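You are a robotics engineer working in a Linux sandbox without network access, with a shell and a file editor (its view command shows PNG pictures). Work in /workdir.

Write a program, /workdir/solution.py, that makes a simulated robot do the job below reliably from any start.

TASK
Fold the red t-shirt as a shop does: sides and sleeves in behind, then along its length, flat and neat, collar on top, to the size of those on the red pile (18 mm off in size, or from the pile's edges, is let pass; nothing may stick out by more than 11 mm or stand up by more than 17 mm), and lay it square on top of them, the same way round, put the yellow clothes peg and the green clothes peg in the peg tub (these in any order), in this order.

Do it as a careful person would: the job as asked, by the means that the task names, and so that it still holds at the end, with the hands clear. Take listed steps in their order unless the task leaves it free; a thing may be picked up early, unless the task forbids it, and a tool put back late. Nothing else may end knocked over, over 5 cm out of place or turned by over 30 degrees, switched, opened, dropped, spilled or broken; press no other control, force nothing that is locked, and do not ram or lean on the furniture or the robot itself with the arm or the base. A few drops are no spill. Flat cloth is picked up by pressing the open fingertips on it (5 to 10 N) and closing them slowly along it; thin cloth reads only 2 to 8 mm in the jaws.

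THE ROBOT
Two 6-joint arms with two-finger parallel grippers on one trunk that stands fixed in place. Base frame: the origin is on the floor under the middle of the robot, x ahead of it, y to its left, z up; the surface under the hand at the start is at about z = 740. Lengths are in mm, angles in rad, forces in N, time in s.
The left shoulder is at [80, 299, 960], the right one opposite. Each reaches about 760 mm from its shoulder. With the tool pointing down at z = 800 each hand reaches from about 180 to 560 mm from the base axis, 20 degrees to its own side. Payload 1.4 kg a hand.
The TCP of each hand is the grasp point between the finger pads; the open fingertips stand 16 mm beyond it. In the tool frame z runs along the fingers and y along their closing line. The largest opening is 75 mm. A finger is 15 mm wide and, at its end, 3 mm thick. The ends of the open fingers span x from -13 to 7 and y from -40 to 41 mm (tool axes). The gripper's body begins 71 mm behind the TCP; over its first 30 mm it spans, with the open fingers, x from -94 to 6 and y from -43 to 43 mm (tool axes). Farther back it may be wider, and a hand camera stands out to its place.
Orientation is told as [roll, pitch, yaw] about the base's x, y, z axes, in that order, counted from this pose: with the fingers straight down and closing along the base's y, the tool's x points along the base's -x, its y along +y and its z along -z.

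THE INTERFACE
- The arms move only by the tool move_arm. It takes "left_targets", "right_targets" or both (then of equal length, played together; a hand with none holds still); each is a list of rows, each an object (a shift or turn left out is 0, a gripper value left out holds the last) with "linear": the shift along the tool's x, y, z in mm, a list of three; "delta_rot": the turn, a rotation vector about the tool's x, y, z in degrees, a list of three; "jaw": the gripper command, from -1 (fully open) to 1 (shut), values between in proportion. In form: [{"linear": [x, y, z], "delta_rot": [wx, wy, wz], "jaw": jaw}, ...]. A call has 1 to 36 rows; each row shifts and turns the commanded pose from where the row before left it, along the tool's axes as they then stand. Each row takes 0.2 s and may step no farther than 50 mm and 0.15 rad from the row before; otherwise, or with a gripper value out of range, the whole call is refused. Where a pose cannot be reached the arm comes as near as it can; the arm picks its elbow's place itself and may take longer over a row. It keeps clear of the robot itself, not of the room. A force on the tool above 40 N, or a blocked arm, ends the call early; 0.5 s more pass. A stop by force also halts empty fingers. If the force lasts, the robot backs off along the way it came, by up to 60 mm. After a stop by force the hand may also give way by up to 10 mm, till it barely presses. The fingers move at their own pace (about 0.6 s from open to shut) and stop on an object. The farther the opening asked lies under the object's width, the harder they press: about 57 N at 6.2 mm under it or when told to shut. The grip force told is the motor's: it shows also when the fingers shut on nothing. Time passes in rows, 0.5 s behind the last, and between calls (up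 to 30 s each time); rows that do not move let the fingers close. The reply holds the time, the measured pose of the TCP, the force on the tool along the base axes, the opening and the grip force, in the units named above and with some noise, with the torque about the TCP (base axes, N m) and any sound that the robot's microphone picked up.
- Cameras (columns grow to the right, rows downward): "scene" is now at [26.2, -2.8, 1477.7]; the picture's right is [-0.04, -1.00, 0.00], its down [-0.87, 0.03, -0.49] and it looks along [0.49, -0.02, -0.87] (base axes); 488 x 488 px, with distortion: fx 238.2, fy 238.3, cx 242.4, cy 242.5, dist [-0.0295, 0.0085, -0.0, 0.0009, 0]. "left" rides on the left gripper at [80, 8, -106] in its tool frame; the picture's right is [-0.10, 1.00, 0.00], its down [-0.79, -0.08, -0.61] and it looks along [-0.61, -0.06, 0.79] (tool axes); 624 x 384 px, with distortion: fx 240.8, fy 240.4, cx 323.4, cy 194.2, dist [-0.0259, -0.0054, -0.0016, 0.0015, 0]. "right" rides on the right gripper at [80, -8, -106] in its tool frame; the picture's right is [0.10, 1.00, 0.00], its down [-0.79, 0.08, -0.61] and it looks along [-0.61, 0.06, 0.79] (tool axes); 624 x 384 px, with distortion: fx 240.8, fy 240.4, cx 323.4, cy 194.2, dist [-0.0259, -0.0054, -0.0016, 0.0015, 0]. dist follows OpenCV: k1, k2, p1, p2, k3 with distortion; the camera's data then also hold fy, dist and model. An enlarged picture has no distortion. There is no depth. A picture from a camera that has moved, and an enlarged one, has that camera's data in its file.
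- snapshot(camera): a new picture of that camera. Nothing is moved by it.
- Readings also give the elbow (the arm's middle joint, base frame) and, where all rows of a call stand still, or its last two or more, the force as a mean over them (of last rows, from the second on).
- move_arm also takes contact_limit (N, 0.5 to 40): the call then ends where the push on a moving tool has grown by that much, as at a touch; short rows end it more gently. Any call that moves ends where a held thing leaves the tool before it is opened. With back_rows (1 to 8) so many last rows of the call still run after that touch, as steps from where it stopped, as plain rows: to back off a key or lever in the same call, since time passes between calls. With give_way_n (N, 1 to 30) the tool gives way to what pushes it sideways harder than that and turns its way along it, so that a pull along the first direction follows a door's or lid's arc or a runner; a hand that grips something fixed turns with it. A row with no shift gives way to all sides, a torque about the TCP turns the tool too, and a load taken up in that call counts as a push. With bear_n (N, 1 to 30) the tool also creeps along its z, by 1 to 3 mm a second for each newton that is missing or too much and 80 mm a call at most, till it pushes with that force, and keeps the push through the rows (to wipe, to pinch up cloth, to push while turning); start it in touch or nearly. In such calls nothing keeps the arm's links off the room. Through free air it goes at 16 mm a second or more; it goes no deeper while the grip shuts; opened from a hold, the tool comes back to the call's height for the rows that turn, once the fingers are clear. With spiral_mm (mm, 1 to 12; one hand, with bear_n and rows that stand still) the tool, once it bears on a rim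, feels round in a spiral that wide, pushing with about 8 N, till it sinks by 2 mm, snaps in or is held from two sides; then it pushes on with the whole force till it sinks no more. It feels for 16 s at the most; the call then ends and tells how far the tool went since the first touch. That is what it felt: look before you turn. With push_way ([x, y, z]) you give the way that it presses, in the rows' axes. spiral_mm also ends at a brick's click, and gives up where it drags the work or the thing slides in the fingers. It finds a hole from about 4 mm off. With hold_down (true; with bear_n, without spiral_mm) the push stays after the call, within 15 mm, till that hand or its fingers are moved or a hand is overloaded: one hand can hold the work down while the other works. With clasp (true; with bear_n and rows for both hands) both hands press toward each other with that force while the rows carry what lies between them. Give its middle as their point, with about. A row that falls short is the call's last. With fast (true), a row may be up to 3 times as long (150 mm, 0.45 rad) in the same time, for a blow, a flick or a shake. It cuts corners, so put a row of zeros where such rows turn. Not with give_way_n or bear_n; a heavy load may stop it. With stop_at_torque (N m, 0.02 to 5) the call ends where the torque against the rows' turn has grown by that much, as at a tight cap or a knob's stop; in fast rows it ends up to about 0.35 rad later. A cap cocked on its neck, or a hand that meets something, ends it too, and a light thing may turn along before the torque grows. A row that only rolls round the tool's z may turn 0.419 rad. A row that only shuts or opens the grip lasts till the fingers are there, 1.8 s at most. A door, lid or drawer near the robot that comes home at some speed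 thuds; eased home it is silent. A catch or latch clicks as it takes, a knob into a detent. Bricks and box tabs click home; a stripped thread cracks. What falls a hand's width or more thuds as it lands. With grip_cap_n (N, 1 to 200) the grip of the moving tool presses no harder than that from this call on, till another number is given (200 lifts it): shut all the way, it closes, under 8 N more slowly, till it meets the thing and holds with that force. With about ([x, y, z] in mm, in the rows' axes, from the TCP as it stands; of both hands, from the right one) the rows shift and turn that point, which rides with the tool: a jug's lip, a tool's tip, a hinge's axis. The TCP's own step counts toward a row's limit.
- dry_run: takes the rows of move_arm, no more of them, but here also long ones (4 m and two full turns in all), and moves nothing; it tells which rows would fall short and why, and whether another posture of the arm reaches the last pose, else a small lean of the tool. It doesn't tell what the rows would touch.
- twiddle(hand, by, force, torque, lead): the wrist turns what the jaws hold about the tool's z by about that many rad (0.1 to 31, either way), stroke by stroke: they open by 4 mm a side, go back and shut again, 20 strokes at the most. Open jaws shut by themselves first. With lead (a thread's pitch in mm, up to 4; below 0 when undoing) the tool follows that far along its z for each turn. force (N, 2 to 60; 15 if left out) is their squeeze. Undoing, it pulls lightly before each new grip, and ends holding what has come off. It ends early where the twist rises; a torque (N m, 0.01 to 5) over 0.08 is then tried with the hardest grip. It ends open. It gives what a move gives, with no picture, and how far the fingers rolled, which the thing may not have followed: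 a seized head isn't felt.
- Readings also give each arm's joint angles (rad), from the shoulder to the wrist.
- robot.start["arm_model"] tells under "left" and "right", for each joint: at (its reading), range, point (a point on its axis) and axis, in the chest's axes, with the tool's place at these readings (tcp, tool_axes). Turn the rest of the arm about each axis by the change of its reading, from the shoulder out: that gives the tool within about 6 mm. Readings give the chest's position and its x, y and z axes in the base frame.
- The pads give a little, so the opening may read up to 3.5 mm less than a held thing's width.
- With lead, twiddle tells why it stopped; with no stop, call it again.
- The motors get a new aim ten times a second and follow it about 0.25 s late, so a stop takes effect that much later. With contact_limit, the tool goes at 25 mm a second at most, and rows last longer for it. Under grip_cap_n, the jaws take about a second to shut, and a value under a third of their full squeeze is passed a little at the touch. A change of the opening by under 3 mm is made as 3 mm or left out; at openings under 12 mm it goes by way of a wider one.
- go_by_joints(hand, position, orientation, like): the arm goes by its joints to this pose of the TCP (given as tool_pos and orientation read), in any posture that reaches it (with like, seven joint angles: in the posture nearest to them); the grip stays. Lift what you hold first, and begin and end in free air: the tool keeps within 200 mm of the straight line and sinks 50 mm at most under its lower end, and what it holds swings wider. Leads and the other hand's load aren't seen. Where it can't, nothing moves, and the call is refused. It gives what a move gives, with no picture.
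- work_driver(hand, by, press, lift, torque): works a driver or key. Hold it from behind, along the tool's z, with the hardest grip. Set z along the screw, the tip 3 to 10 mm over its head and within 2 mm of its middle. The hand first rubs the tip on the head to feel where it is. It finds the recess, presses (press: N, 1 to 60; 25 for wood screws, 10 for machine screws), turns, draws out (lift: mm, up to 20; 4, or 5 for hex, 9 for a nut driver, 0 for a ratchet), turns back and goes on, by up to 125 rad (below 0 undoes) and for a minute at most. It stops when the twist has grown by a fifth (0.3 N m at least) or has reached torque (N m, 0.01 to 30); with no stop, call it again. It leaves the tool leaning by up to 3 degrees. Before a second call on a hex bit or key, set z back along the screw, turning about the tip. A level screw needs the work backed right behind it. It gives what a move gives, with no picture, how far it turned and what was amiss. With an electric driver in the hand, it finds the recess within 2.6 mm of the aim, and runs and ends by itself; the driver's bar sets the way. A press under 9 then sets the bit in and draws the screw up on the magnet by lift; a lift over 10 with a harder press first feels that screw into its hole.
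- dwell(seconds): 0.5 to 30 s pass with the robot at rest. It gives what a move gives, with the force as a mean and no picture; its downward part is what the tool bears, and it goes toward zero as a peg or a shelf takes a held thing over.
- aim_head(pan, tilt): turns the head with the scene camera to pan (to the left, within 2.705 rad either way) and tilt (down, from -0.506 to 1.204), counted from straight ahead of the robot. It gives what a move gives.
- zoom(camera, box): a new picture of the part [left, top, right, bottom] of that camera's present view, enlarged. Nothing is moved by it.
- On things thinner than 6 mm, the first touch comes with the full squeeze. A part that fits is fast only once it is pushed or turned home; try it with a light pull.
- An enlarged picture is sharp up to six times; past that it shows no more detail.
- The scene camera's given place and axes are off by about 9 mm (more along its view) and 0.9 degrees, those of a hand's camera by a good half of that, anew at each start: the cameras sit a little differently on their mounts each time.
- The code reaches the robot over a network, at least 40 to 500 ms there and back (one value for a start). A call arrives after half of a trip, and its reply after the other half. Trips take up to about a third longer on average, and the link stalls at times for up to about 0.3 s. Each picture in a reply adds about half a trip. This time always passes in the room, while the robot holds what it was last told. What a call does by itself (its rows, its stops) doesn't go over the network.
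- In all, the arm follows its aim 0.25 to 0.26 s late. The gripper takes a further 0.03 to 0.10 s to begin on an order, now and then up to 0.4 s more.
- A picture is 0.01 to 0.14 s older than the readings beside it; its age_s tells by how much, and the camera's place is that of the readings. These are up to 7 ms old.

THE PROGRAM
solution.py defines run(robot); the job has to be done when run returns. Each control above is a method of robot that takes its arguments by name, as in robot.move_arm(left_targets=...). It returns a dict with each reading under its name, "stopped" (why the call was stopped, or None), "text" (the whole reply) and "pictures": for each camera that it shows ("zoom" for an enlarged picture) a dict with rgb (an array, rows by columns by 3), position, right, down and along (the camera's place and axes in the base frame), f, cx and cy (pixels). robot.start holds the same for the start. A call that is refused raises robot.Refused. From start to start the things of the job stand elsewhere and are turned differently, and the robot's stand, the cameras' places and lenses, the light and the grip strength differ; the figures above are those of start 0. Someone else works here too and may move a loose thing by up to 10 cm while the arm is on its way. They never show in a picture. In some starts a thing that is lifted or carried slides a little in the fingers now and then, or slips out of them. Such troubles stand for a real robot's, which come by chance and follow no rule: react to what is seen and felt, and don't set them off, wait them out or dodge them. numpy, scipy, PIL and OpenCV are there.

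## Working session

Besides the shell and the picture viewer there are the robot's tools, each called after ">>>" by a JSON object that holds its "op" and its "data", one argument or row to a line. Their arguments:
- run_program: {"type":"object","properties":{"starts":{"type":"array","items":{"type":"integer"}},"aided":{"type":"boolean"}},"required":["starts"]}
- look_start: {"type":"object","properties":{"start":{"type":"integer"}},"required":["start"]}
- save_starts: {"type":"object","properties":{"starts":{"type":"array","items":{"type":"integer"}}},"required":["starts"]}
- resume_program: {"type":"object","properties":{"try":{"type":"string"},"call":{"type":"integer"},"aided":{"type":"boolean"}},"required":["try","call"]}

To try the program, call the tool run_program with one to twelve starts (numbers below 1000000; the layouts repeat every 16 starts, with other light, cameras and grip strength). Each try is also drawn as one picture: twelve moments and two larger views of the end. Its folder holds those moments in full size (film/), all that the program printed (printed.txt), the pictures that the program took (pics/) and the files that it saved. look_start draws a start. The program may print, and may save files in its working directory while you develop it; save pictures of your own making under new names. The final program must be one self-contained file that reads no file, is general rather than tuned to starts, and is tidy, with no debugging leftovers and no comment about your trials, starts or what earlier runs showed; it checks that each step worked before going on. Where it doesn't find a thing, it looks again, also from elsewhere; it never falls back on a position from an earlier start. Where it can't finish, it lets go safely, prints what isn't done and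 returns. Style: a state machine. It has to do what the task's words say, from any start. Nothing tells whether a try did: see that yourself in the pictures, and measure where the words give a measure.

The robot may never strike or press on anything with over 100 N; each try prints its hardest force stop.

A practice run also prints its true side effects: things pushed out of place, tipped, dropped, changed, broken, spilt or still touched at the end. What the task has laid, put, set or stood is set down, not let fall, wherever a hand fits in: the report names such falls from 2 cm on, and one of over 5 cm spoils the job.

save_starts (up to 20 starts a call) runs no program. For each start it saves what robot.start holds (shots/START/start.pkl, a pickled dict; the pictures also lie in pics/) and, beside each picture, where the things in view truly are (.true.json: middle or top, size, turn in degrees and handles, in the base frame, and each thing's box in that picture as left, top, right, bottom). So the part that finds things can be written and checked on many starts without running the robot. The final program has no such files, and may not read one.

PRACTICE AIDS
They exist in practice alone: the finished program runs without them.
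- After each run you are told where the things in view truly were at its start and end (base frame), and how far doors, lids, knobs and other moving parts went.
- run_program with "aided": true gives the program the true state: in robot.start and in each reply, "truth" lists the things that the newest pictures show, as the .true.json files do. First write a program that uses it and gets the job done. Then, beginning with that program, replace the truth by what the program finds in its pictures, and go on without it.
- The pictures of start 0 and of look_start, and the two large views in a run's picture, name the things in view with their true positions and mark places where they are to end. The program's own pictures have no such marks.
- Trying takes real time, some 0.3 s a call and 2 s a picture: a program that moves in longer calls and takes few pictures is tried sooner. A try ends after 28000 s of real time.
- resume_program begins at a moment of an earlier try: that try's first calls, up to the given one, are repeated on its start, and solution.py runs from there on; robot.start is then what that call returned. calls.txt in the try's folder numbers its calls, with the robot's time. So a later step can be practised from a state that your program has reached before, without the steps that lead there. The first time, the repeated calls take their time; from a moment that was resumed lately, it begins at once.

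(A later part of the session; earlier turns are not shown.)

```bash
cd /workdir; ls; ls dev; wc -l dev/f*.py dev/o_*.py; cat dev/f1_core.py
```

```text
dev
pics
runs
shots
solution.py
start0
build.py
cal.py
cal2.pkl
cal2.py
cal3.py
cal4.py
clear.py
clear2.py
devlog.py
e1.py
e10.py
e11.py
e12.py
e13.py
e14.py
e15.py
e2.py
e3.py
e4.py
e5.py
e6.py
e7.py
e8.py
e9.py
f1_core.py
f2_see.py
f3_hands.py
f4_job.py
fake.py
kin.py
layouts.py
ld.py
lib0.py
lib1.py
m2.py
mk.py
mont.py
o_base.py
o_dry.py
o_plain.py
o_var.py
old
onpile.py
p1_core.py
p2_cloth.py
rect.py
strips.py
t_cal.py
t_fake.py
t_ik.py
t_pile.py
t_probe.py
t_reach.py
t_see.py
t_sh.py
tmpl.py
tops.py
  698 dev/f1_core.py
  191 dev/f2_see.py
  169 dev/f3_hands.py
  461 dev/f4_job.py
   26 dev/fake.py
  105 dev/o_base.py
   41 dev/o_dry.py
    1 dev/o_plain.py
   10 dev/o_var.py
 1702 total
"""Folds the red t-shirt, lays it on the pile, then puts the two clothes pegs in the tub."""
from itertools import chain, islice, product

import cv2
import numpy as np
from scipy.optimize import least_squares
from scipy.spatial import cKDTree
from scipy.spatial.transform import Rotation

# Lengths are in mm, angles in rad, forces in N.
TABLE = 740.0
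CLOTH = TABLE + 2.5
SIDES, SIGNS = ("left", "right"), (1, -1)
UP = np.array([0.0, 0.0, 1.0])


class Trouble(Exception):
    """A step did not work."""


class Barred(Trouble):
    """A move was not begun, since an arm could not have made it."""


# ---------------------------------------------------------------- geometry

def unit(v):
    v = np.asarray(v, float)
    return v / np.linalg.norm(v)


def heading(angle):
    return np.array([np.cos(angle), np.sin(angle)])


def bearing(v):
    return float(np.arctan2(v[1], v[0]))


def wrap(angle):
    return (angle + np.pi) % (2 * np.pi) - np.pi


def at(xy, z):
    return np.array([xy[0], xy[1], z], float)


def skew(a):
    return np.array([[0, -a[2], a[1]], [a[2], 0, -a[0]], [-a[1], a[0], 0]], float)


def turn(vector):
    return cv2.Rodrigues(np.asarray(vector, float))[0]


def turn_vector(matrix):
    return Rotation.from_matrix(matrix).as_rotvec()


def dot(a, b):
    return (a * b).sum(axis=-1)


def cross(a, b):
    return a[..., [1, 2, 0]] * b[..., [2, 0, 1]] - a[..., [2, 0, 1]] * b[..., [1, 2, 0]]


def attitude(yaw, pitch=0.0, lean=0.0):
    """Tool axes: the hand camera faces `yaw`; the fingers are tipped that way by `pitch`, and to its left by `lean`."""
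    return turn([0, 0, yaw]) @ turn([lean, 0, 0]) @ turn([0, -pitch, 0]) @ np.diag([-1.0, 1.0, -1.0])


def spun(tool, angle):
    return turn(angle * UP) @ tool


def tipped(tool, way):
    """The tool with its fingers tipped toward a level direction, by that vector's length."""
    return turn([way[1], -way[0], 0]) @ tool


def facing(tool):
    """The yaw and the pitch of an attitude."""
    return bearing(tool[:, 1]) - np.pi / 2, float(np.arctan2(-tool[2, 0], -tool[2, 2]))


def blend(a, b, t):
    """The pose at fraction t of the way from pose a to pose b."""
    return a[0] + t * (b[0] - a[0]), a[1] @ turn(t * turn_vector(a[1].T @ b[1]))


def stride(a, b):
    return np.linalg.norm(b[0] - a[0]), np.linalg.norm(turn_vector(a[1].T @ b[1]))


class Frame:
    """A place and a direction on the table; u runs along the direction and v to its left."""

    def __init__(self, origin, angle):
        self.origin, self.angle = np.array(origin[:2], float), float(angle)
        self.axes = np.array([heading(angle), heading(angle + np.pi / 2)])

    def world(self, uv):
        return np.asarray(uv, float) @ self.axes + self.origin

    def local(self, xy):
        return (np.asarray(xy, float)[..., :2] - self.origin) @ self.axes.T

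    def place(self, frame):
        """Where a frame lies that is given in this one's terms."""
        return Frame(self.world(frame.origin), self.angle + frame.angle)

    def relate(self, frame):
        """A frame in this one's terms."""
        return Frame(self.local(frame.origin), wrap(frame.angle - self.angle))


def distance(a, b):
    return float(np.linalg.norm(a.origin - b.origin))


def rectangle(length, width):
    return np.array([[1, 1], [1, -1], [-1, -1], [-1, 1]]) * [length / 2, width / 2]


def room(frame, size, points):
    """How far the nearest of some points lies outside a rectangle centred on a frame."""
    gaps = np.abs(frame.local(np.atleast_2d(points))) - np.divide(size, 2)
    return float((np.linalg.norm(np.maximum(gaps, 0), axis=1) + np.minimum(gaps.max(axis=1), 0)).min())


def fractions(count):
    return np.arange(1, count + 1) / count


def resample(knots, step):
    """Rows at even steps along a line of knots; the first three columns count as the place."""
    knots = np.array(knots, float)
    lengths = np.r_[0, np.cumsum(np.linalg.norm(np.diff(knots[:, :3], axis=0), axis=1) + 1e-6)]
    marks = lengths[-1] * fractions(int(lengths[-1] / step) + 1)
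    return np.stack([np.interp(marks, lengths, column) for column in knots.T], axis=1)


# ---------------------------------------------------------------- arms

JOINTS = [0, 1, 3, 4, 5, 6]
FRICTION = np.radians([0.4, 0.3, 0.92, 0.95, 0.78, 0.74])
SHOULDER_FRICTION = np.radians([0, 0.12, 0, 0, 0, 0])
STIFFNESS = np.array([80.0, 80.0, 80.0, 10.0, 10.0, 10.0])
FLEX = np.array([0.06, 0.15, 0.55])
TIP = np.array([0.0, 0.0, 16.0])
OPEN = 75.0
PLATE = np.array([169.0, 841.0])
HAND_PARTS = np.array([[80, 0, -106, 23], [6, 62, -75, 8], [6, -62, -75, 8], [-94, 62, -75, 8], [-94, -62, -75, 8]])
HAND_BULK = np.array([[-44, 0, -150, 43], [-44, 0, -120, 24], [0, 0, -110, 14], [40, 0, -108, 14], [80, 0, -106, 16],
                      [-16, 0, -45, 15], [-5, 0, 0, 15]] + [[x, y, -85, 15] for x in (-75, -44, -13) for y in (-42, 0, 42)])
TURNS = np.array(list(product(np.arange(-8, 9) * 0.07, repeat=3)))
SHOULDER_OUT, UPPER_ARM, FOREARM, FOREARM_BENT, WRIST, HAND, HAND_BENT = 20.0, 264.0, 252.3, 0.2404, 74.0, 182.4, 44.0


class Arm:
    """One arm: its joints as read and as commanded, and how its true pose differs from the readings."""

    def __init__(self, side, start):
        model = start["arm_model"][side]
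        chest = np.array(start["chest position"])
        self.side = side
        self.zero = np.array(model["at"])[JOINTS]
        self.points = np.array(model["point"])[JOINTS] + chest
        self.axes = np.array([unit(model["axis"][j]) for j in JOINTS])
        self.skews = [(skew(a), skew(a) @ skew(a)) for a in self.axes]
        self.limits = np.array(model["range"])[JOINTS] + [0.07, -0.07]
        self.limits[2, 0] = FOREARM_BENT + 0.3
        self.tcp = np.array(model["tcp"]) + chest
        self.tool = Rotation.from_matrix(np.array(model["tool_axes"]).T).as_matrix()
        self.base = self.points[0, :2]
        self.offset, self.flex = np.zeros(6), FLEX.copy()
        picture = start["pictures"][side]
        self.eye = self.tool.T @ (picture["position"] - self.tcp)
        self.eye_axes = self.tool.T @ camera_axes(picture)
        self.opening = OPEN
        self.read(start)
        self.rest()

    def read(self, reply):
        self.joints = np.array(reply[self.side + "_joint angles"])[JOINTS]
        self.width = reply[self.side + "_width"]
        self.force = np.array(reply[self.side + "_wrist_force"])

    def rest(self):
        """Takes the arm's present readings for what it was last told."""
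        self.aim, self.command = self.joints, self.chain(self.joints)[:2]

    def chain(self, q):
        """TCP, tool axes, joint points and joint axes of the rigid arm."""
        spin, shift = np.eye(3), np.zeros(3)
        points, axes = np.empty((6, 3)), np.empty((6, 3))
        for j, angle in enumerate(q - self.zero):
            points[j], axes[j] = spin @ self.points[j] + shift, spin @ self.axes[j]
            spin = spin @ (np.eye(3) + np.sin(angle) * self.skews[j][0] + (1 - np.cos(angle)) * self.skews[j][1])
            shift = points[j] - spin @ self.points[j]
        return spin @ self.tcp + shift, spin @ self.tool, points, axes

    def unchain(self, point, tools):
        """Elbow-up joint angles of the rigid arm that put the fingertips at a point, for each of some attitudes."""
        x, z, sign = tools[..., 0], tools[..., 2], self.axes[0, 2]
        wrist = point - HAND_BENT * x - HAND * z - at(self.base, self.points[1, 2])
        facing = np.arctan2(wrist[:, 1], wrist[:, 0])
        out = np.c_[np.cos(facing), np.sin(facing), np.zeros(len(x))]
        tilt = np.arctan2(dot(z, out), -z[:, 2])
        level = -np.cos(tilt)[:, None] * out - np.sin(tilt)[:, None] * UP
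        far, high = dot(wrist, out) - SHOULDER_OUT - WRIST * np.sin(tilt), wrist[:, 2] + WRIST * np.cos(tilt)
        elbow = np.arccos(np.clip((far ** 2 + high ** 2 - UPPER_ARM ** 2 - FOREARM ** 2)
                                  / (2 * UPPER_ARM * FOREARM), -1, 1))
        shoulder = np.arctan2(far, high) - np.arctan2(FOREARM * np.sin(elbow), UPPER_ARM + FOREARM * np.cos(elbow))
        return np.c_[sign * facing, shoulder, elbow + FOREARM_BENT, np.pi - tilt - shoulder - elbow - FOREARM_BENT,
                     np.pi / 2 - sign * np.arcsin(dot(z, cross(UP, out))),
                     sign * np.arctan2(dot(x, cross(z, level)), dot(x, level))]

    def weight(self, q):
        """Torque of the arm's own weight about the shoulder, elbow and wrist, in N m."""
        tcp, tool, points, axes = self.chain(q)
        centres = np.array([(points[1] + points[2]) / 2, (points[2] + points[3]) / 2, points[3], points[4],
                            tcp + tool @ [-35, 0, -100]])
        masses = np.array([1.2, 1.0, 0.45, 0.4, 0.8]) * 9.81e-3
        return np.array([masses[j - 1:] @ cross(centres[j - 1:] - points[j], -UP) @ axes[j] for j in (1, 2, 3)])

    def bend(self, q):
        """True joint angles less the read ones."""
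        return self.offset + np.radians(np.r_[0, self.flex * self.weight(q), 0, 0])

    def friction(self, q):
        """How far a turning joint trails its command."""
        return FRICTION + SHOULDER_FRICTION * abs(self.weight(q)[0])

    def give(self, q, force):
        """How far the soft joints must be commanded beyond q for the fingertips to press with a force."""
        tcp, tool, points, axes = self.chain(q)
        return cross(axes, tcp + tool @ TIP - points) @ force / 1000 / STIFFNESS

    def clears_plate(self, q):
        """Whether the hand's camera and body, commanded to q, stay off the robot's base plate."""
        tcp, tool = self.chain(q)[:2]
        gaps = (tcp + HAND_PARTS[:, :3] @ tool.T)[:, [0, 2]] - PLATE
        return bool((gaps.max(axis=1) > HAND_PARTS[:, 3]).all())

    def bulk(self, q):
        """Balls (centre and radius) that fill the arm and its hand."""
        tcp, tool, points, _ = self.chain(q)
        links = np.vstack([np.linspace(points[j], points[j + 1], count) for j, count in ((1, 9), (2, 9), (3, 3))])
        return np.vstack([np.c_[links, np.full(len(links), 46)], np.c_[tcp + HAND_BULK[:, :3] @ tool.T, HAND_BULK[:, 3]]])

    def pose(self, q=None):
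        """True pose of the point between the fingertips, at the present joint readings unless others are given."""
        q = self.joints if q is None else q
        tcp, tool = self.chain(q + self.bend(q))[:2]
        return tcp + tool @ TIP, tool

    def goal(self):
        return self.pose(self.aim)

    def outward(self, point):
        return bearing(point[:2] - self.base)

    def range_to(self, point):
        return float(np.linalg.norm(point[:2] - self.base))

    def holds(self, least=1.0):
        """Whether the fingers were told to shut and have something between them."""
        return self.opening == 0 and self.width >= least

    def first_of(self, point, tools):
        """Joint readings for the first of some attitudes that the arm's joints and the base plate allow at a point."""
        angles = self.unchain(point, tools)
        parts = point + (HAND_PARTS[:, :3] - TIP) @ tools.transpose(0, 2, 1)
        chosen = angles[0]
        for _ in range(2):
            readings = angles - self.bend(chosen)
            (tcp, tool), (tip, true_tool) = self.chain(chosen)[:2], self.pose(chosen)
            gaps = (tcp + ((parts - tip) @ true_tool + TIP) @ tool.T)[..., [0, 2]] - PLATE
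            good = ((readings > self.limits[:, 0]) & (readings < self.limits[:, 1])).all(axis=1)
            good &= (angles[:, 2] > self.limits[2, 0]) & (gaps.max(axis=2) > HAND_PARTS[:, 3] + 3).all(axis=1)
            if not good.any():
                return None
            chosen = readings[np.argmax(good)]
        return chosen

    def solve(self, pose, yield_by=0.0):
        """Joint readings that bring the fingertips to a pose, or None.

        The hand turns away from the attitude as far as it must, by yield_by at most; it rather tips outward or inward.
        """
        point, tool = pose
        q = self.first_of(point, tool[None])
        if q is not None or not yield_by:
            return q
        tips = np.outer(np.arange(0.015, yield_by, 0.015), [1, -1]).ravel()
        others = TURNS[np.linalg.norm(TURNS, axis=1) < yield_by]
        turns = np.vstack([tips[:, None] * at(heading(self.outward(point) - np.pi / 2), 0), others])
        order = np.argsort(np.r_[np.abs(tips), 1.4 * np.linalg.norm(others, axis=1) + 0.05])
        return self.first_of(point, Rotation.from_rotvec(turns[order]).as_matrix() @ tool)

    def reach(self, pose, yield_by=0.0):
        q = self.solve(pose, yield_by)
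        if q is None:
            raise Barred(f"the {self.side} hand cannot reach {np.round(pose[0])}")
        return q


def clearance(balls, others):
    return float((np.linalg.norm(balls[:, None, :3] - others[:, :3], axis=2) - balls[:, 3:] - others[:, 3]).min())


class Body:
    """Moves the arms along true poses, making up for the joints' friction."""

    def __init__(self, robot):
        self.robot = robot
        self.arms = {side: Arm(side, robot.start) for side in SIDES}

    def take(self, reply):
        for arm in self.arms.values():
            arm.read(reply)
        return reply

    def wait(self, seconds):
        return self.take(self.robot.dwell(seconds=seconds))

    def send(self, tracks, widths=None, **options):
        """Commands joint tracks of equal length as rows, with an opening for each row if given."""
        poses = {s: [self.arms[s].command] + [self.arms[s].chain(q)[:2] for q in tracks[s]] for s in tracks}
        rows, reached = {s: [] for s in tracks}, {s: [] for s in tracks}
        for i in range(len(next(iter(tracks.values())))):
            strides = [stride(poses[s][i], poses[s][i + 1]) for s in tracks]
            parts = int(max(max(length / 49, angle / 0.147) for length, angle in strides)) + 1
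            for s in tracks:
                before = poses[s][i]
                for k in range(1, parts + 1):
                    after = blend(poses[s][i], poses[s][i + 1], k / parts)
                    row = step_row(before, after)
                    if widths and s in widths:
                        row["jaw"] = jaw(widths[s][i])
                    rows[s].append(row)
                    reached[s].append(after)
< truncated lines 420-485 >
...options)

    def grip(self, sides, opening, **options):
        """Sets the opening of some hands and leaves the arms as they are."""
        for side in sides:
            self.arms[side].opening = opening
        return self.take(self.robot.move_arm(**{s + "_targets": [{"jaw": jaw(opening)}] for s in sides}, **options))


def step_row(before, after):
    return {"linear": (before[1].T @ (after[0] - before[0])).tolist(),
            "delta_rot": np.degrees(turn_vector(before[1].T @ after[1])).tolist()}


def jaw(width):
    return float(np.clip(1 - 2 * width / OPEN, -1, 1))


# ---------------------------------------------------------------- cameras

def camera_axes(picture):
    return Rotation.from_matrix(np.array([picture["right"], picture["down"], picture["along"]]).T).as_matrix()


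class View:
    """A picture with the true place and axes of its camera."""

    def __init__(self, picture, place, axes):
        self.rgb, self.place, self.axes = picture["rgb"], place, axes
        self.focus = np.array([picture["f"], picture.get("fy", picture["f"])], float)
        self.centre = np.array([picture["cx"], picture["cy"]], float)
        self.lens = np.array(picture.get("dist", np.zeros(5)), float)

    def project(self, points):
        local = (np.asarray(points, float) - self.place) @ self.axes
        depth = np.maximum(local[..., 2], 1e-3)
        x, y = local[..., 0] / depth, local[..., 1] / depth
        k1, k2, p1, p2, k3 = self.lens
        r = np.minimum(x * x + y * y, 3.0)
        gain = 1 + r * (k1 + r * (k2 + r * k3))
        bent = np.stack([x * gain + 2 * p1 * x * y + p2 * (r + 2 * x * x),
                         y * gain + p1 * (r + 2 * y * y) + 2 * p2 * x * y], -1)
        return bent * self.focus + self.centre

    def sights(self, pixels):
        """Lines of sight in the camera's own axes."""
        flat = ((np.asarray(pixels, float).reshape(-1, 2) - self.centre) / self.focus)[:, None]
        flat = cv2.undistortPointsIter(flat, np.eye(3), self.lens, None, None, (3, 20, 1e-7))[:, 0]
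        return np.c_[flat, np.ones(len(flat))]

    def onto(self, pixels, z):
        rays = self.sights(pixels) @ self.axes.T
        return self.place[:2] + rays[:, :2] * ((z - self.place[2]) / np.minimum(rays[:, 2], -1e-3))[:, None]

    def plan(self, frame, us, vs, z):
        """The picture as seen from above on the level z: rows are the u and columns the v of a frame."""
        grid = frame.world(np.stack(np.meshgrid(us, vs, indexing="ij"), -1))
        pixels = self.project(np.dstack([grid, np.full(grid.shape[:2], z)])).astype(np.float32)
        return cv2.remap(self.rgb, pixels[..., 0], pixels[..., 1], cv2.INTER_LINEAR)


def channels(rgb, blur=0.7):
    return cv2.split(cv2.GaussianBlur(rgb.astype(np.float32), (0, 0), blur))


def is_red(rgb):
    r, g, b = channels(rgb)
    return (g < 0.62 * r) & (b < 0.62 * r) & (b > 0.45 * g) & (r > 45)


def red_edges(rgb):
    """Pixels, to a fraction, where red meets something lighter."""
    r, g, _ = channels(rgb)
    level = g - 0.65 * r
    dark = cv2.dilate((r < 70).astype(np.uint8), np.ones((3, 3))) > 0
    found = []
    for down, right in ((1, 0), (0, 1)):
        a, b = level[:level.shape[0] - down, :level.shape[1] - right], level[down:, right:]
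        rows, cols = np.nonzero((a * b < 0) & (np.abs(a - b) > 5) & ~dark[:a.shape[0], :a.shape[1]])
        t = a[rows, cols] / (a[rows, cols] - b[rows, cols])
        found.append(np.c_[cols + t * right, rows + t * down])
    return np.vstack(found)


# ---------------------------------------------------------------- the shirt's pattern and calibration on it

# u runs from the hem to the collar, v from the middle to one side.
HALF_SHIRT = np.array([[0, 182], [295, 182], [281, 220], [379, 281], [388, 274.5], [429, 206], [457, 152],
                       [487, 73], [499, 57], [488, 35]], float)
SHIRT = np.vstack([HALF_SHIRT, [[483.5, 0]], HALF_SHIRT[::-1] * [1, -1]])
PRINT = np.array([[291, -42.5], [291, 42.5], [377, 42.5], [377, -42.5]])
FINGER_ENDS = np.array([[3.2, -38.6, 16.0], [3.2, 38.6, 16.0]])


class Outline:
    """Closed lines on the table, as close points with their normals."""

    def __init__(self, polygons, keep=None):
        points, normals = [], []
        for polygon in polygons:
            for a, b in zip(polygon, np.roll(polygon, -1, axis=0)):
                count = int(np.linalg.norm(b - a) / 1.5) + 1
                points.append(a + (b - a) * (np.arange(count)[:, None] + 0.5) / count)
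                normals.append(np.tile(unit(b - a)[::-1] * [1, -1], (count, 1)))
        self.points, self.normals = np.vstack(points), np.vstack(normals)
        if keep:
            kept = keep(*self.points.T)
            self.points, self.normals = self.points[kept], self.normals[kept]
        self.tree = cKDTree(self.points)


def register(view, outline, pivot, spread, scales, start=None):
    """The shift and the turn about a pivot that make a camera see the cloth's edges on an outline.

    Returns them (mm, degrees), the number of edge pixels that fit, and the information matrix.
    """
    pixels = red_edges(view.rgb)
    x = np.zeros(6) if start is None else np.array(start, float)
    if len(pixels) < 30:
        return x, 0, np.zeros((6, 6))
    sights = view.sights(pixels) @ view.axes.T
    prior = np.diag(np.repeat(spread, 3) ** -2.0)
    for scale in scales:
        spin = turn(np.radians(x[3:]))
        place, rays = pivot + spin @ (view.place - pivot) + x[:3], sights @ spin.T
        rays = rays[rays[:, 2] < -0.15]
        spots = place + rays * ((CLOTH - place[2]) / rays[:, 2])[:, None]
        gap, nearest = outline.tree.query(spots[:, :2])
        normals = outline.normals[nearest]
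        planes = np.c_[normals, -(normals * rays[:, :2]).sum(axis=1) / rays[:, 2]]
        per_mm = view.focus[0] * rays[:, 2] / (CLOTH - place[2]) / np.linalg.norm(planes, axis=1)
        errors = ((spots[:, :2] - outline.points[nearest]) * normals).sum(axis=1) * per_mm
        slopes = np.c_[planes, np.radians(cross(spots - pivot - x[:3], planes))] * per_mm[:, None]
        weights = (gap * per_mm < 5 * scale) / (scale ** 2 + errors ** 2) / 12
        information = (slopes.T * weights) @ slopes
        x = x - np.linalg.solve(information + prior, (slopes.T * weights) @ errors + prior @ x)
    return x, int((gap * per_mm < 1.5).sum()), information


COARSE = [25, 20, 16, 12, 10, 8, 6, 5, 4, 3, 2, 2, 1.5, 1, 1, 0.8, 0.8]


def finger_pixels(pictures, expected):
    """Where the two open fingertips show in a hand camera: the tops of what stays dark in all its pictures."""
    light = np.percentile([p["rgb"].max(axis=2) for p in pictures], 75, axis=0).astype(np.float32)
    found = []
    for u, v in np.round(expected).astype(int):
        patch = cv2.resize(light[v - 30:v + 45, u - 30:u + 30], None, fx=4, fy=4, interpolation=cv2.INTER_LINEAR)
        dark = patch < (np.percentile(patch, 4) + np.median(patch[:60])) / 2
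        count, labels, stats, _ = cv2.connectedComponentsWithStats(dark.astype(np.uint8))
        if count < 2:
            return expected
        rows, cols = np.nonzero(labels == 1 + np.argmax(stats[1:, cv2.CC_STAT_AREA]))
        top = rows < rows.min() + 8
        found.append([u - 30 + (cols[top].mean() - 1.5) / 4, v - 30 + (rows.min() - 2) / 4])
    return np.array(found)


class Eyes:
    """The cameras, and the calibration that puts them and the two arms in one frame."""

    def __init__(self, body):
        self.body, self.robot = body, body.robot
        self.shift, self.spin = np.zeros(3), np.eye(3)
        self.whole = None

    def scene_view(self, picture):
        axes = camera_axes(picture)
        return View(picture, picture["position"] + axes @ self.shift, axes @ self.spin)

    def aim(self, pan, tilt):
        self.body.take(self.robot.aim_head(pan=pan, tilt=tilt))
        return self.scene()

    def scene(self):
        self.whole = self.scene_view(self.robot.snapshot(camera="scene")["pictures"]["scene"])
        return self.whole

    def close_up(self, points, margin=30.0):
        """An enlarged scene picture of the part of the table that holds some points."""
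        corners = [at(p + np.array(d) * margin, z) for p in np.asarray(points, float)[:, :2]
                   for d in ((1, 1), (1, -1), (-1, 1), (-1, -1)) for z in (TABLE, TABLE + 50)]
        pixels = self.whole.project(corners)
        size = np.array(self.whole.rgb.shape[1::-1]) - 1
        half = min(max(np.ptp(pixels, axis=0).max() / 2, 42), size.min() / 2)
        middle = np.clip((pixels.min(axis=0) + pixels.max(axis=0)) / 2, half, size - half)
        box = [int(v) for v in np.r_[middle - half, middle + half]]
        return self.scene_view(self.robot.zoom(camera="scene", box=box)["pictures"]["zoom"])

    def hand_picture(self, side):
        return self.robot.snapshot(camera=side)["pictures"][side]

    def hand_view(self, side, picture=None, joints=None):
        arm = self.body.arms[side]
        tip, tool = arm.pose(joints)
        picture = self.hand_picture(side) if picture is None else picture
        return View(picture, tip + tool @ (arm.eye - TIP), tool @ arm.eye_axes)

    def look_at(self, side, point, depth):
        """Takes a hand to where its camera has a point clear of the fingers, and returns that view."""
        arm = self.body.arms[side]
        tool = attitude(arm.outward(point), np.clip((arm.range_to(point) - 370) / 400, -0.3, 0.6))
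        self.body.travel({side: (point - tool @ (arm.eye - TIP + [-0.28 * depth, 0, depth]), tool)})
        return self.hand_view(side)

    def fit_scene(self, view, shirt):
        """Corrects the scene camera so that it sees the flat shirt at a given place."""
        outline = Outline([shirt.world(SHIRT), shirt.world(PRINT)])
        x, fitting, _ = register(view, outline, view.place, (10.0, 1.0), COARSE)
        given = view.axes @ self.spin.T
        self.shift = self.shift + given.T @ x[:3]
        view.place, view.axes = view.place + x[:3], turn(np.radians(x[3:])) @ view.axes
        self.spin = given.T @ view.axes
        return fitting

    def fit_mount(self, side, pictures):
        """Places a hand camera by where it sees its own open fingertips."""
        arm = self.body.arms[side]
        view = View(pictures[0], arm.eye, arm.eye_axes)
        rays = view.sights(finger_pixels(pictures, view.project(FINGER_ENDS))) @ arm.eye_axes.T
        depths = np.linalg.lstsq(np.c_[-rays[0], rays[1]], FINGER_ENDS[1] - FINGER_ENDS[0], rcond=None)[0]
        eye = FINGER_ENDS.mean(axis=0) - (rays * depths[:, None]).mean(axis=0)
        if np.linalg.norm(eye - arm.eye) < 32:
            arm.eye = eye

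    def fit_arms(self, shots, shirt):
        """Fits the joints' errors and the shirt's place to hand pictures of the flat shirt.

        shots holds (side, joint readings, picture). Returns the shirt's place and each picture's misfit in mm.
        """
        arms, seen = self.body.arms, shirt
        mounts = {side: (arm.eye.copy(), arm.eye_axes.copy()) for side, arm in arms.items()}
        spread = np.r_[[1.0, 1.5, 1.5, 2.5, 2.5, 2.5], [0.06, 0.2, 0.5], [0.6] * 3]
        spread = np.r_[spread, spread, 15.0, 15.0, 1.0]
        x, scatter = np.zeros(27), np.diag([1.8] * 3 + [0.3] * 3) ** 2
        for wide in (True, False, False):
            outline, equations = Outline([shirt.world(SHIRT), shirt.world(PRINT)]), []
            for side, joints, picture in shots:
                arm, view = arms[side], self.hand_view(side, picture, joints)
                tip, tool = arm.pose(joints)
                starts = [np.zeros(6)] + ([np.r_[0, 0, 0, 4 * d] for d in np.vstack([np.eye(3), -np.eye(3)])] * wide)
                fits = [register(view, outline, tip, (15.0, 4.0), COARSE[0 if wide else 4:], s) for s in starts]
                change, fitting, information = max(fits, key=lambda fit: fit[1])
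                _, _, points, axes = arm.chain(joints + arm.bend(joints))
                by_joint = np.c_[np.radians(cross(axes, tip - points)), axes].T
                slopes, first = np.zeros((6, 27)), 12 * SIDES.index(side)
                slopes[:, first:first + 12] = np.c_[by_joint, by_joint[:, 1:4] * arm.weight(joints),
                                                    np.vstack([np.zeros((3, 3)), tool])]
                slopes[:2, 24:26] = -np.eye(2)
                slopes[:, 26] = -np.r_[np.radians(cross(UP, tip - at(shirt.origin, 0))), UP]
                noise = np.linalg.inv(information + 1e-4 * np.eye(6)) + scatter * (1 if fitting > 150 else 100)
                equations.append((np.linalg.inv(np.linalg.cholesky(noise)), slopes, change + slopes @ x))
            trust = np.ones(len(equations))
            for _ in range(8):
                rows = np.vstack([t * w @ s for t, (w, s, _) in zip(trust, equations)] + [np.diag(1 / spread)])
                sides = np.concatenate([t * w @ c for t, (w, _, c) in zip(trust, equations)] + [np.zeros(27)])
                x = np.linalg.lstsq(rows, sides, rcond=None)[0]
                trust = np.array([(1 + np.sum((w @ (s @ x - c)) ** 2) / 12) ** -0.5 for w, s, c in equations])
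            for side, values in zip(SIDES, x[:24].reshape(2, 12)):
                arm, spin = arms[side], turn(np.radians(values[9:]))
                arm.offset, arm.flex = np.radians(values[:6]), FLEX + values[6:9]
                arm.eye, arm.eye_axes = TIP + spin @ (mounts[side][0] - TIP), spin @ mounts[side][1]
            shirt = Frame(seen.origin + x[24:26], seen.angle + np.radians(x[26]))
        return shirt, np.array([np.linalg.norm((s @ x - c)[:3]) for _, s, c in equations])


def survey_poses(arm, shirt, corner, far_corner, count):
    """Varied poses over a part of the table from which the hand's camera sees much of the shirt's outline."""
    chance = np.random.default_rng(7)
    marks = Outline([shirt.world(SHIRT), shirt.world(PRINT)]).points[::12]
    marks = np.c_[marks, np.full(len(marks), CLOTH)]
    poses = []
    for k in range(count):
        share = np.array([k * 0.618 % 1, (k + 0.5) / count])
        point = at(corner + share * np.subtract(far_corner, corner), TABLE + (280 if k % 4 == 2 else 100))
        options = []
        for _ in range(6):
            yaw = arm.outward(point) + chance.uniform(-1.3, 1.3)
            q = arm.solve((point, attitude(yaw, *chance.uniform(-0.2, 0.2, 2))), 0.75)
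            if q is not None:
                tool = arm.pose(q)[1]
                local = (marks - point - tool @ (arm.eye - TIP)) @ tool @ arm.eye_axes
                flat = local[:, :2] / np.maximum(local[:, 2:], 1)
                seen = flat[(np.abs(flat[:, 0]) < 1.2) & (flat[:, 1] > -0.72) & (flat[:, 1] < -0.05)]
                if len(seen) > 8:
                    options.append((np.linalg.det(np.cov(seen.T)) * len(seen), (point, tool)))
        if options:
            poses.append(max(options, key=lambda option: option[0])[1])
    return sorted(poses, key=lambda pose: bearing(-pose[1][:2, 0]))
```

```bash
cd /workdir; cat dev/f2_see.py
```

```text
# ---------------------------------------------------------------- finding things

TUB, PEG, PILE = (135.0, 100.0), (80.0, 23.0), (244.0, 215.0)
TUB_FLOOR, TUB_RIM, PILE_TOP = TABLE + 4, TABLE + 40, TABLE + 41
PEGS = ("green", "yellow")
GRID, CELL = Frame((120, -950), 0), 1.5
COLOURS = {
    "yellow": lambda r, g, b: (b < 0.58 * g) & (g > 0.6 * r) & (g < 1.05 * r) & (r > 45),
    "green": lambda r, g, b: (g > 1.12 * r + 2) & (g > 1.1 * b) & (g > 30),
    "blue": lambda r, g, b: (b > 1.35 * r) & (b > 1.1 * g) & (b > 30),
}

# A shirt of the pile from above, about its middle: the collar end, the print and the lettering.
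PILE_MARKS = Outline([
    np.array([[60, 103], [80, 105], [89, 100], [94, 91], [110, 91], [114, 25], [110, 24], [108, -26], [116, -46],
              [106, -56], [103, -89], [100, -95], [93, -95], [88, -105], [60, -106]], float),
    np.array([[-3, 44.5], [-82.5, 40], [-83.5, -37.5], [-2.5, -35]]),
    np.array([[-95.5, 60], [-125, 60], [-125, -54], [-96, -54]]),
], lambda u, v: (u > 62) | ((u < 0) & (u > -98)))
PILE_PRINT, PILE_LEVEL = np.array([-43.0, 3.0]), PILE_TOP - 9


def rim(frame, size):
    """Points round a rectangle centred on a frame."""
    return Outline([frame.world(rectangle(*size))]).points[::6]


def table_plan(view, z):
    return view.plan(GRID, np.arange(0, 750, CELL), np.arange(0, 1550, CELL), z)


def contours(mask):
    """The outlines of a mask's patches on the table plan, the largest first."""
    found = cv2.findContours(mask.astype(np.uint8), cv2.RETR_EXTERNAL, cv2.CHAIN_APPROX_NONE)[0]
    return [GRID.world(line[:, 0, ::-1] * CELL) for line in sorted(found, key=cv2.contourArea, reverse=True)]


def patches(view, colour, z):
    """The patches of a colour on the level z: the frame and the size of each, and the share of red round it."""
    plan = table_plan(view, z)
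    red = is_red(plan)
    mask = cv2.morphologyEx(COLOURS[colour](*channels(plan)).astype(np.uint8), cv2.MORPH_CLOSE,
                            cv2.getStructuringElement(cv2.MORPH_ELLIPSE, (9, 9)))
    for points in contours(cv2.morphologyEx(mask, cv2.MORPH_OPEN, np.ones((2, 2))))[:12]:
        centre, size, angle = cv2.minAreaRect(points.astype(np.float32))
        frame, size = Frame(centre, np.radians(angle) + (size[1] > size[0]) * np.pi / 2), np.sort(size)[::-1] + CELL
        around = np.clip(GRID.local(rim(frame, size + 16)) / CELL, 0, np.array(red.shape) - 1).astype(int)
        yield frame, size, red[tuple(around.T)].mean(), points


def find_peg(view, colour):
    """The place of a peg, with u along it, or None."""
    for frame, (length, width), red, points in patches(view, colour, TABLE + 9):
        if 68 < length < 108 and 12 < width < 44 and (colour != "yellow" or red < 0.3):
            moments = cv2.moments(points.astype(np.float32))
            return Frame(frame.origin, np.arctan2(2 * moments["mu11"], moments["mu20"] - moments["mu02"]) / 2)
    return None


def find_tub(view):
    """The place of the tub, with u along it, or None. The sides away from the camera show the bare rim."""
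    for frame, size, _, _ in patches(view, "blue", TUB_RIM):
        for turned, extents in ((0, size), (np.pi / 2, size[::-1])):
            box, extra = Frame(frame.origin, frame.angle + turned), extents - TUB
            camera = box.local(view.place)
            wall = np.maximum(np.abs(camera) - np.divide(TUB, 2), 0) * 40 / (view.place[2] - TABLE)
            if (extra > -14).all() and (extra < wall + 12).all():
                return Frame(box.world(-np.sign(camera) * np.clip(extra, 0, wall) / 2), box.angle)
    return None


def find_prints(view, z):
    """The places of the shirts' square prints on the level z."""
    return [frame for frame, size, red, _ in patches(view, "yellow", z) if size[0] < 110 and size[1] > 62 and red > 0.5]


def find_print(view, z, guess):
    """The print near a guess, with the direction of its sides that is nearest to the guess's, or None."""
    for frame in find_prints(view, z):
        if distance(frame, guess) < 140:
            return Frame(frame.origin, guess.angle + wrap(4 * (frame.angle - guess.angle)) / 4)
    return None


def fit_pattern(view, outline, guess, reach=80, turns=0.6, z=CLOTH):
    """The frame, near a guess, in which the cloth's edges lie on an outline; and the share of that which is seen."""
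    cell, centre = 3.0, outline.points.mean(axis=0)
    half = int(np.linalg.norm(outline.points - centre, axis=1).max() / cell) + 6
    span = np.arange(-half - int(reach / cell), half + int(reach / cell) + 1) * cell
    plan = view.plan(Frame(guess.world(centre), 0), span, span, z)
    red = is_red(plan)
    signs = (red * 1.0 - (~red & (plan[..., 0] > 90))).astype(np.float32)
    best = (-np.inf, guess)
    for angle in guess.angle + np.arange(-turns, turns + 0.01, 0.04):
        weights = np.zeros((2 * half + 1,) * 2, np.float32)
        for gap in (-12, -8, -4, 4, 8, 12):
            cells = np.round(Frame((0, 0), angle).world(outline.points - centre + gap * outline.normals) / cell)
            weights[tuple(cells.astype(int).T + half)] = np.sign(gap)
        _, score, _, (col, row) = cv2.minMaxLoc(cv2.matchTemplate(signs, weights, cv2.TM_CCORR))
        middle = guess.world(centre) + span[[row + half, col + half]]
        best = max(best, (score / np.abs(weights).sum(), Frame(middle - Frame((0, 0), angle).world(centre), angle)),
                   key=lambda fit: fit[0])
    frame, pixels = best[1], red_edges(view.rgb)
    if len(pixels) < 30:
        return frame, 0.0
    edges = view.onto(pixels, z)
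    tree, marks, normals = cKDTree(edges), outline.points[::3], outline.normals[::3]
    for scale in (4, 3, 3, 2, 2, 2):
        gap, nearest = tree.query(frame.world(marks))
        errors = dot(frame.local(edges[nearest]) - marks, normals)
        slopes = np.c_[normals, marks[:, 0] * normals[:, 1] - marks[:, 1] * normals[:, 0]]
        weighted = slopes.T / ((1.5 * scale) ** 2 + gap ** 2) * (gap < 5 * scale)
        change = np.linalg.solve(weighted @ slopes + 1e-6 * np.eye(3), weighted @ errors)
        frame = Frame(frame.world(change[:2]), frame.angle + change[2])
    return frame, float(np.mean(gap < 5))


def find_flat_shirt(view):
    """The place of the spread shirt (origin in the middle of the hem, u toward the collar), or None."""
    cell, reach = 6.0, 60
    xs, ys = np.arange(-100, 1100, cell), np.arange(-1000, 700, cell)
    red = is_red(view.plan(Frame((0, 0), 0), xs, ys, CLOTH)).astype(np.float32)
    best = (0.0, None)
    for angle in np.radians(np.arange(-180, 180, 4)):
        shape = np.zeros((2 * reach + 1,) * 2, np.float32)
        corners = Frame((0, 0), angle).world(SHIRT - [250, 0]) / cell + reach
        cv2.fillPoly(shape, [np.round(corners[:, ::-1]).astype(np.int32)], 1.0)
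        weights = 1.5 * shape - 0.5 * cv2.dilate(shape, np.ones((9, 9)))
        _, score, _, (col, row) = cv2.minMaxLoc(cv2.matchTemplate(red, weights, cv2.TM_CCORR))
        middle = np.array([xs[row + reach], ys[col + reach]])
        best = max(best, (score / shape.sum(), Frame(middle - 250 * heading(angle), angle)), key=lambda b: b[0])
    return best[1] if best[0] > 0.7 else None


def find_pile(view, shirt):
    """The place of the pile's top shirt (origin in its middle, u toward the collar), or None."""
    for mark in find_prints(view, PILE_LEVEL):
        if abs(shirt.local(mark.origin)[1]) > 130:
            frame, share = fit_pattern(view, PILE_MARKS, Frame(mark.origin - PILE_PRINT, 0), 60, 0.8, PILE_LEVEL)
            log('pile share', round(share, 2))  # DEV
            if share > 0.6:
                return frame
    return None


def cloth_outline(view, z, pile=None):
    """Points round the largest red patch on the level z, leaving out the pile if its place is given."""
    red = is_red(table_plan(view, z)).astype(np.uint8)
    if pile is not None:
        box = [at(corner, level) for corner in pile.world(rectangle(*np.add(PILE, 12))) for level in (TABLE, PILE_TOP)]
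        cells = np.round(GRID.local(view.onto(view.project(box), z)) / CELL).astype(np.int32)
        cv2.fillConvexPoly(red, cv2.convexHull(cells[:, ::-1].copy()), 0)
    red = cv2.morphologyEx(red, cv2.MORPH_OPEN, np.ones((3, 3)))
    found = contours(cv2.morphologyEx(red, cv2.MORPH_CLOSE, np.ones((3, 3))))
    if not found:
        raise Trouble("the shirt is not in view")
    return found[0]


def border(points, start, end, sign):
    """The straight line v = offset + slope * u along one side of an outline, between two values of u."""
    us = np.arange(start, end, 6.0)
    near = np.abs(points[:, 0] - us[:, None]) < 3
    seen = near.any(axis=1)
    if seen.sum() < 5:
        raise Trouble("an edge of the shirt is not in view")
    us, vs = us[seen], sign * np.where(near, sign * points[:, 1], -np.inf).max(axis=1)[seen]
    weights = np.ones(len(us))
    for _ in range(10):
        slope, offset = np.polyfit(us, vs, 1, w=weights)
        weights = (1 + ((vs - offset - slope * us) / 3) ** 2) ** -0.5
    return np.array([offset, slope])


class Strip:
    """The shirt with its sides folded in. Its frame lies in the middle of the hem, with u toward the collar."""

    def __init__(self, outline, guess):
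        left, right = (border(guess.local(outline), 30, 440, sign) for sign in SIGNS)
        offset, slope = (left + right) / 2
        frame = guess.place(Frame((0, offset), np.arctan(slope)))
        self.frame = frame.place(Frame((border(frame.local(outline)[:, ::-1], -85, 85, -1)[0], 0), 0))
        self.outline = self.frame.local(outline)
        self.length = self.outline[:, 0].max()
        self.widths = np.array([(left - right) @ [1, u] for u in (30, 440)])

    def edges(self, u):
        """The v of the left and the right edge."""
        return np.array([border(self.outline, u - 45, u + 45, sign) @ [1, u] for sign in SIGNS])
```

```bash
cd /workdir; cat dev/f3_hands.py
```

```text
# ---------------------------------------------------------------- pinching, holding and sliding

PINCH_FORCE = 7.0


def pinch_poses(arm, spots, yaw, pitch=0.0, z=CLOTH, skew=0.6):
    """Poses for a pinch that the arm's reach and the base plate allow, those nearest to a wanted one first.

    spots holds places on the table, the better ones first; each pose comes with the index of its place.
    """
    choices = np.array(list(product(range(len(spots)), np.arange(-skew, skew + 0.01, 0.1), np.arange(-0.5, 0.88, 0.05))))
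    for index, turned, tip in choices[np.argsort(np.sum(((choices - [0, 0, pitch]) / [3, 0.3, 0.35]) ** 2, axis=1))]:
        point, tool = at(spots[int(index)], z + 7 * abs(np.sin(tip))), attitude(yaw + turned, tip)
        q = arm.solve((point + 35 * UP, tool))
        q = q if q is None else arm.solve((point + at(6 * heading(arm.outward(point)), 0), tool))
        if q is not None:
            push = arm.give(q, -1.15 * PINCH_FORCE * UP)
            if arm.clears_plate(q + push + arm.friction(q) * np.clip(push / 0.003, -1, 1)):
                yield int(index), (point, tool)


def pinch(body, poses, opening, force):
    """Presses the open fingertips on the cloth, closes them along it and lifts a little."""
    body.travel({s: (point + 35 * UP, tool) for s, (point, tool) in poses.items()}, dict.fromkeys(poses, opening))
    for s, (p, t) in poses.items(): log('pinch', s, p, np.degrees(facing(t)))  # DEV
    heights = [24, 14, 7, 2] + [0] * 11
    forces = force * np.r_[0, 0, 0, 0, 0.3, 0.6, np.linspace(0.85, 1.15, 9)]
    widths = np.r_[[opening] * 6, np.linspace(opening, 0, 7), 0, 0]
    tracks = {}
    for side, (point, tool) in poses.items():
        arm = body.arms[side]
        angles = [arm.reach((point + height * UP, tool), 0.3) for height in heights]
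        tracks[side] = [q + arm.give(q, -push * UP) for q, push in zip(angles, forces)]
    body.run(tracks, dict.fromkeys(poses, widths), settle=False)
    for s in poses: log('closed', s, body.arms[s].pose()[0] - poses[s][0], body.arms[s].width, body.arms[s].force)  # DEV
    body.follow({s: [(point + height * UP, tool) for height in (0, 8, 16)] for s, (point, tool) in poses.items()})


def pinch_up(body, side, spots, yaw, skew=0.6):
    """Pinches up flat cloth at the first of some spots that the hand can get at, and returns that spot's index."""
    arm, misses = body.arms[side], 0
    for index, pose in islice(pinch_poses(arm, spots, yaw, skew=skew), 14):
        try:
            pinch(body, {side: pose}, 38 + 8 * misses, PINCH_FORCE + misses)
        except Barred:
            continue
        if arm.holds():
            return index
        misses += 1
        if misses == 3:
            raise Trouble(f"the {side} hand's pinch takes no cloth")
    raise Barred(f"the {side} hand cannot get at the shirt")


def withdraw(body, sides, opening=22.0):
    """Opens the fingers and draws them back along themselves."""
    body.grip(sides, opening)
    paths = {}
    for side in sides:
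        point, tool = body.arms[side].goal()
        paths[side] = [(point - tool[:, 2] * back + rise * UP, tool)
                       for back, rise in ((10, 0), (22, 2), (30, 15), (30, 45), (30, 75))]
    body.follow(paths)


def carry(body, paths):
    """Takes the cloth along paths with both hands, and checks that they still have it."""
    body.follow(paths)
    err(body, *SIDES)  # DEV
    if not all(arm.holds() for arm in body.arms.values()):
        raise Trouble("the shirt slipped out of a hand")


class Hold:
    """Both hands' grips on a line across the shirt; the frame lies in the middle of that line.

    A knot is the frame's x, y, z and angle, and how far the fingers tip toward the collar and toward each other.
    """

    def __init__(self, body, frame):
        goals = {side: arm.goal() for side, arm in body.arms.items()}
        self.body = body
        self.grips = {s: frame.local(goals[s][0]) + [0, sign * SPREAD] for s, sign in zip(SIDES, SIGNS)}
        self.tools = {s: spun(goals[s][1], -frame.angle) for s in SIDES}
        self.knot = [*frame.origin, np.mean([goals[s][0][2] for s in SIDES]), frame.angle, 0, 0]

    def move(self, knots, step):
        """Goes through knots; where an arm is barred, the fingers trail less."""
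        for ease in (0, 0.15, 0.3):
            paths = {s: [] for s in SIDES}
            for x, y, z, angle, trail, inward in resample([self.knot, *knots], step):
                for s, sign in zip(SIDES, SIGNS):
                    tool = spun(tipped(self.tools[s], [trail - ease, -sign * inward]), angle)
                    paths[s].append((at(Frame((x, y), angle).world(self.grips[s]), z), tool))
            try:
                carry(self.body, paths)
            except Barred:
                log('barred', ease)  # DEV
                continue
            self.knot = knots[-1]
            return
        raise Barred("the hands cannot carry the shirt there")

    def release(self):
        """Opens the fingers and takes them off the fold sideways."""
        self.body.grip(SIDES, 30)
        across, paths = Frame((0, 0), self.knot[3]).axes[1], {}
        for side, sign in zip(SIDES, SIGNS):
            point, tool = self.body.arms[side].goal()
            paths[side] = [(point + at(sign * out * across, rise), tool)
                           for out, rise in ((10, 3), (22, 8), (34, 18), (42, 45), (42, 80))]
        self.body.follow(paths)


def slide(body, start, end, z, force):
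    """Presses the right hand's open fingertips on a stack and slides it from one frame to another.

    The soft arm is commanded ahead by the pull that this takes; where it still falls short, it pulls harder.
    """
    arm = body.arms["right"]
    farthest = max(start, end, key=lambda frame: arm.range_to(frame.origin))
    short = max(0, arm.range_to(farthest.origin) - 560)
    grip = farthest.local(farthest.origin - short * heading(arm.outward(farthest.origin)))
    knots = np.array([[*frame.world(grip), z, frame.angle] for frame in (start, end)])
    yaw = np.average([arm.outward(knot) - knot[3] for knot in knots],
                     weights=[max(arm.range_to(knot) - 450, 20) for knot in knots])
    way, pull = unit(knots[1, :2] - knots[0, :2]), 0.3 * (force + 3.5)
    knots[1, :2] += 4 * way

    def pose(knot):
        return knot[:3], attitude(yaw + knot[3], np.clip((arm.range_to(knot) - 470) / 230, 0, 0.6))

    def pressed(pose, pull=0.0):
        q = arm.reach(pose, 0.5)
        return q + arm.give(q, at(pull * way, -force))

    def above(pose, heights):
        return [arm.reach((pose[0] + height * UP, pose[1]), 0.5) for height in heights]

    first = pose(knots[0])
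    body.travel({"right": (first[0] + 70 * UP, first[1])}, {"right": 70})
    body.run({"right": above(first, (40, 20, 8)) + [pressed(first)] * 2}, settle=False)
    goal = (arm.pose()[0] + knots[1, :3] - knots[0, :3])[:2]
    log('pressed', arm.pose()[0] - first[0], arm.force)  # DEV
    path = [pressed(pose(knot), pull) for knot in resample(knots, 16)]
    body.run({"right": [pressed(first, share * pull) for share in (0.4, 0.8)] + path}, settle=False)
    for _ in range(3):
        miss = (goal - arm.pose()[0][:2]) @ way
        log('drag miss', goal - arm.pose()[0][:2], round(pull, 1), arm.force)  # DEV
        if miss < 5:
            break
        pull += min(miss, 12) / 9
        body.run({"right": [pressed(pose(knots[1]), pull)] * 2}, settle=False)
    log('drag end', goal - arm.pose()[0][:2], arm.force)  # DEV
    body.run({"right": [pressed(arm.pose())] + above(arm.pose(), (0, 10, 30, 70))})


def peg_pose(arm, frame, z, pitch):
    """The pose that holds a peg lying at a frame on the level z, and how far it is from an easy one."""
    options = []
    for yaw in (frame.angle, frame.angle + np.pi):
        twist = abs(wrap(yaw - arm.outward(frame.origin)))
        point, tool = at(frame.origin, z + 4), attitude(yaw, pitch)
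        q = arm.solve((point - [8, 0, 2], tool), 0.55) if twist < 2.0 else None
        if q is not None and arm.solve((point + 70 * UP, arm.pose(q)[1]), 0.3) is not None:
            options.append((stride((point, tool), arm.pose(q))[1] + 0.05 * twist, (point, arm.pose(q)[1])))
    return min(options, key=lambda option: option[0], default=(np.inf, None))
```

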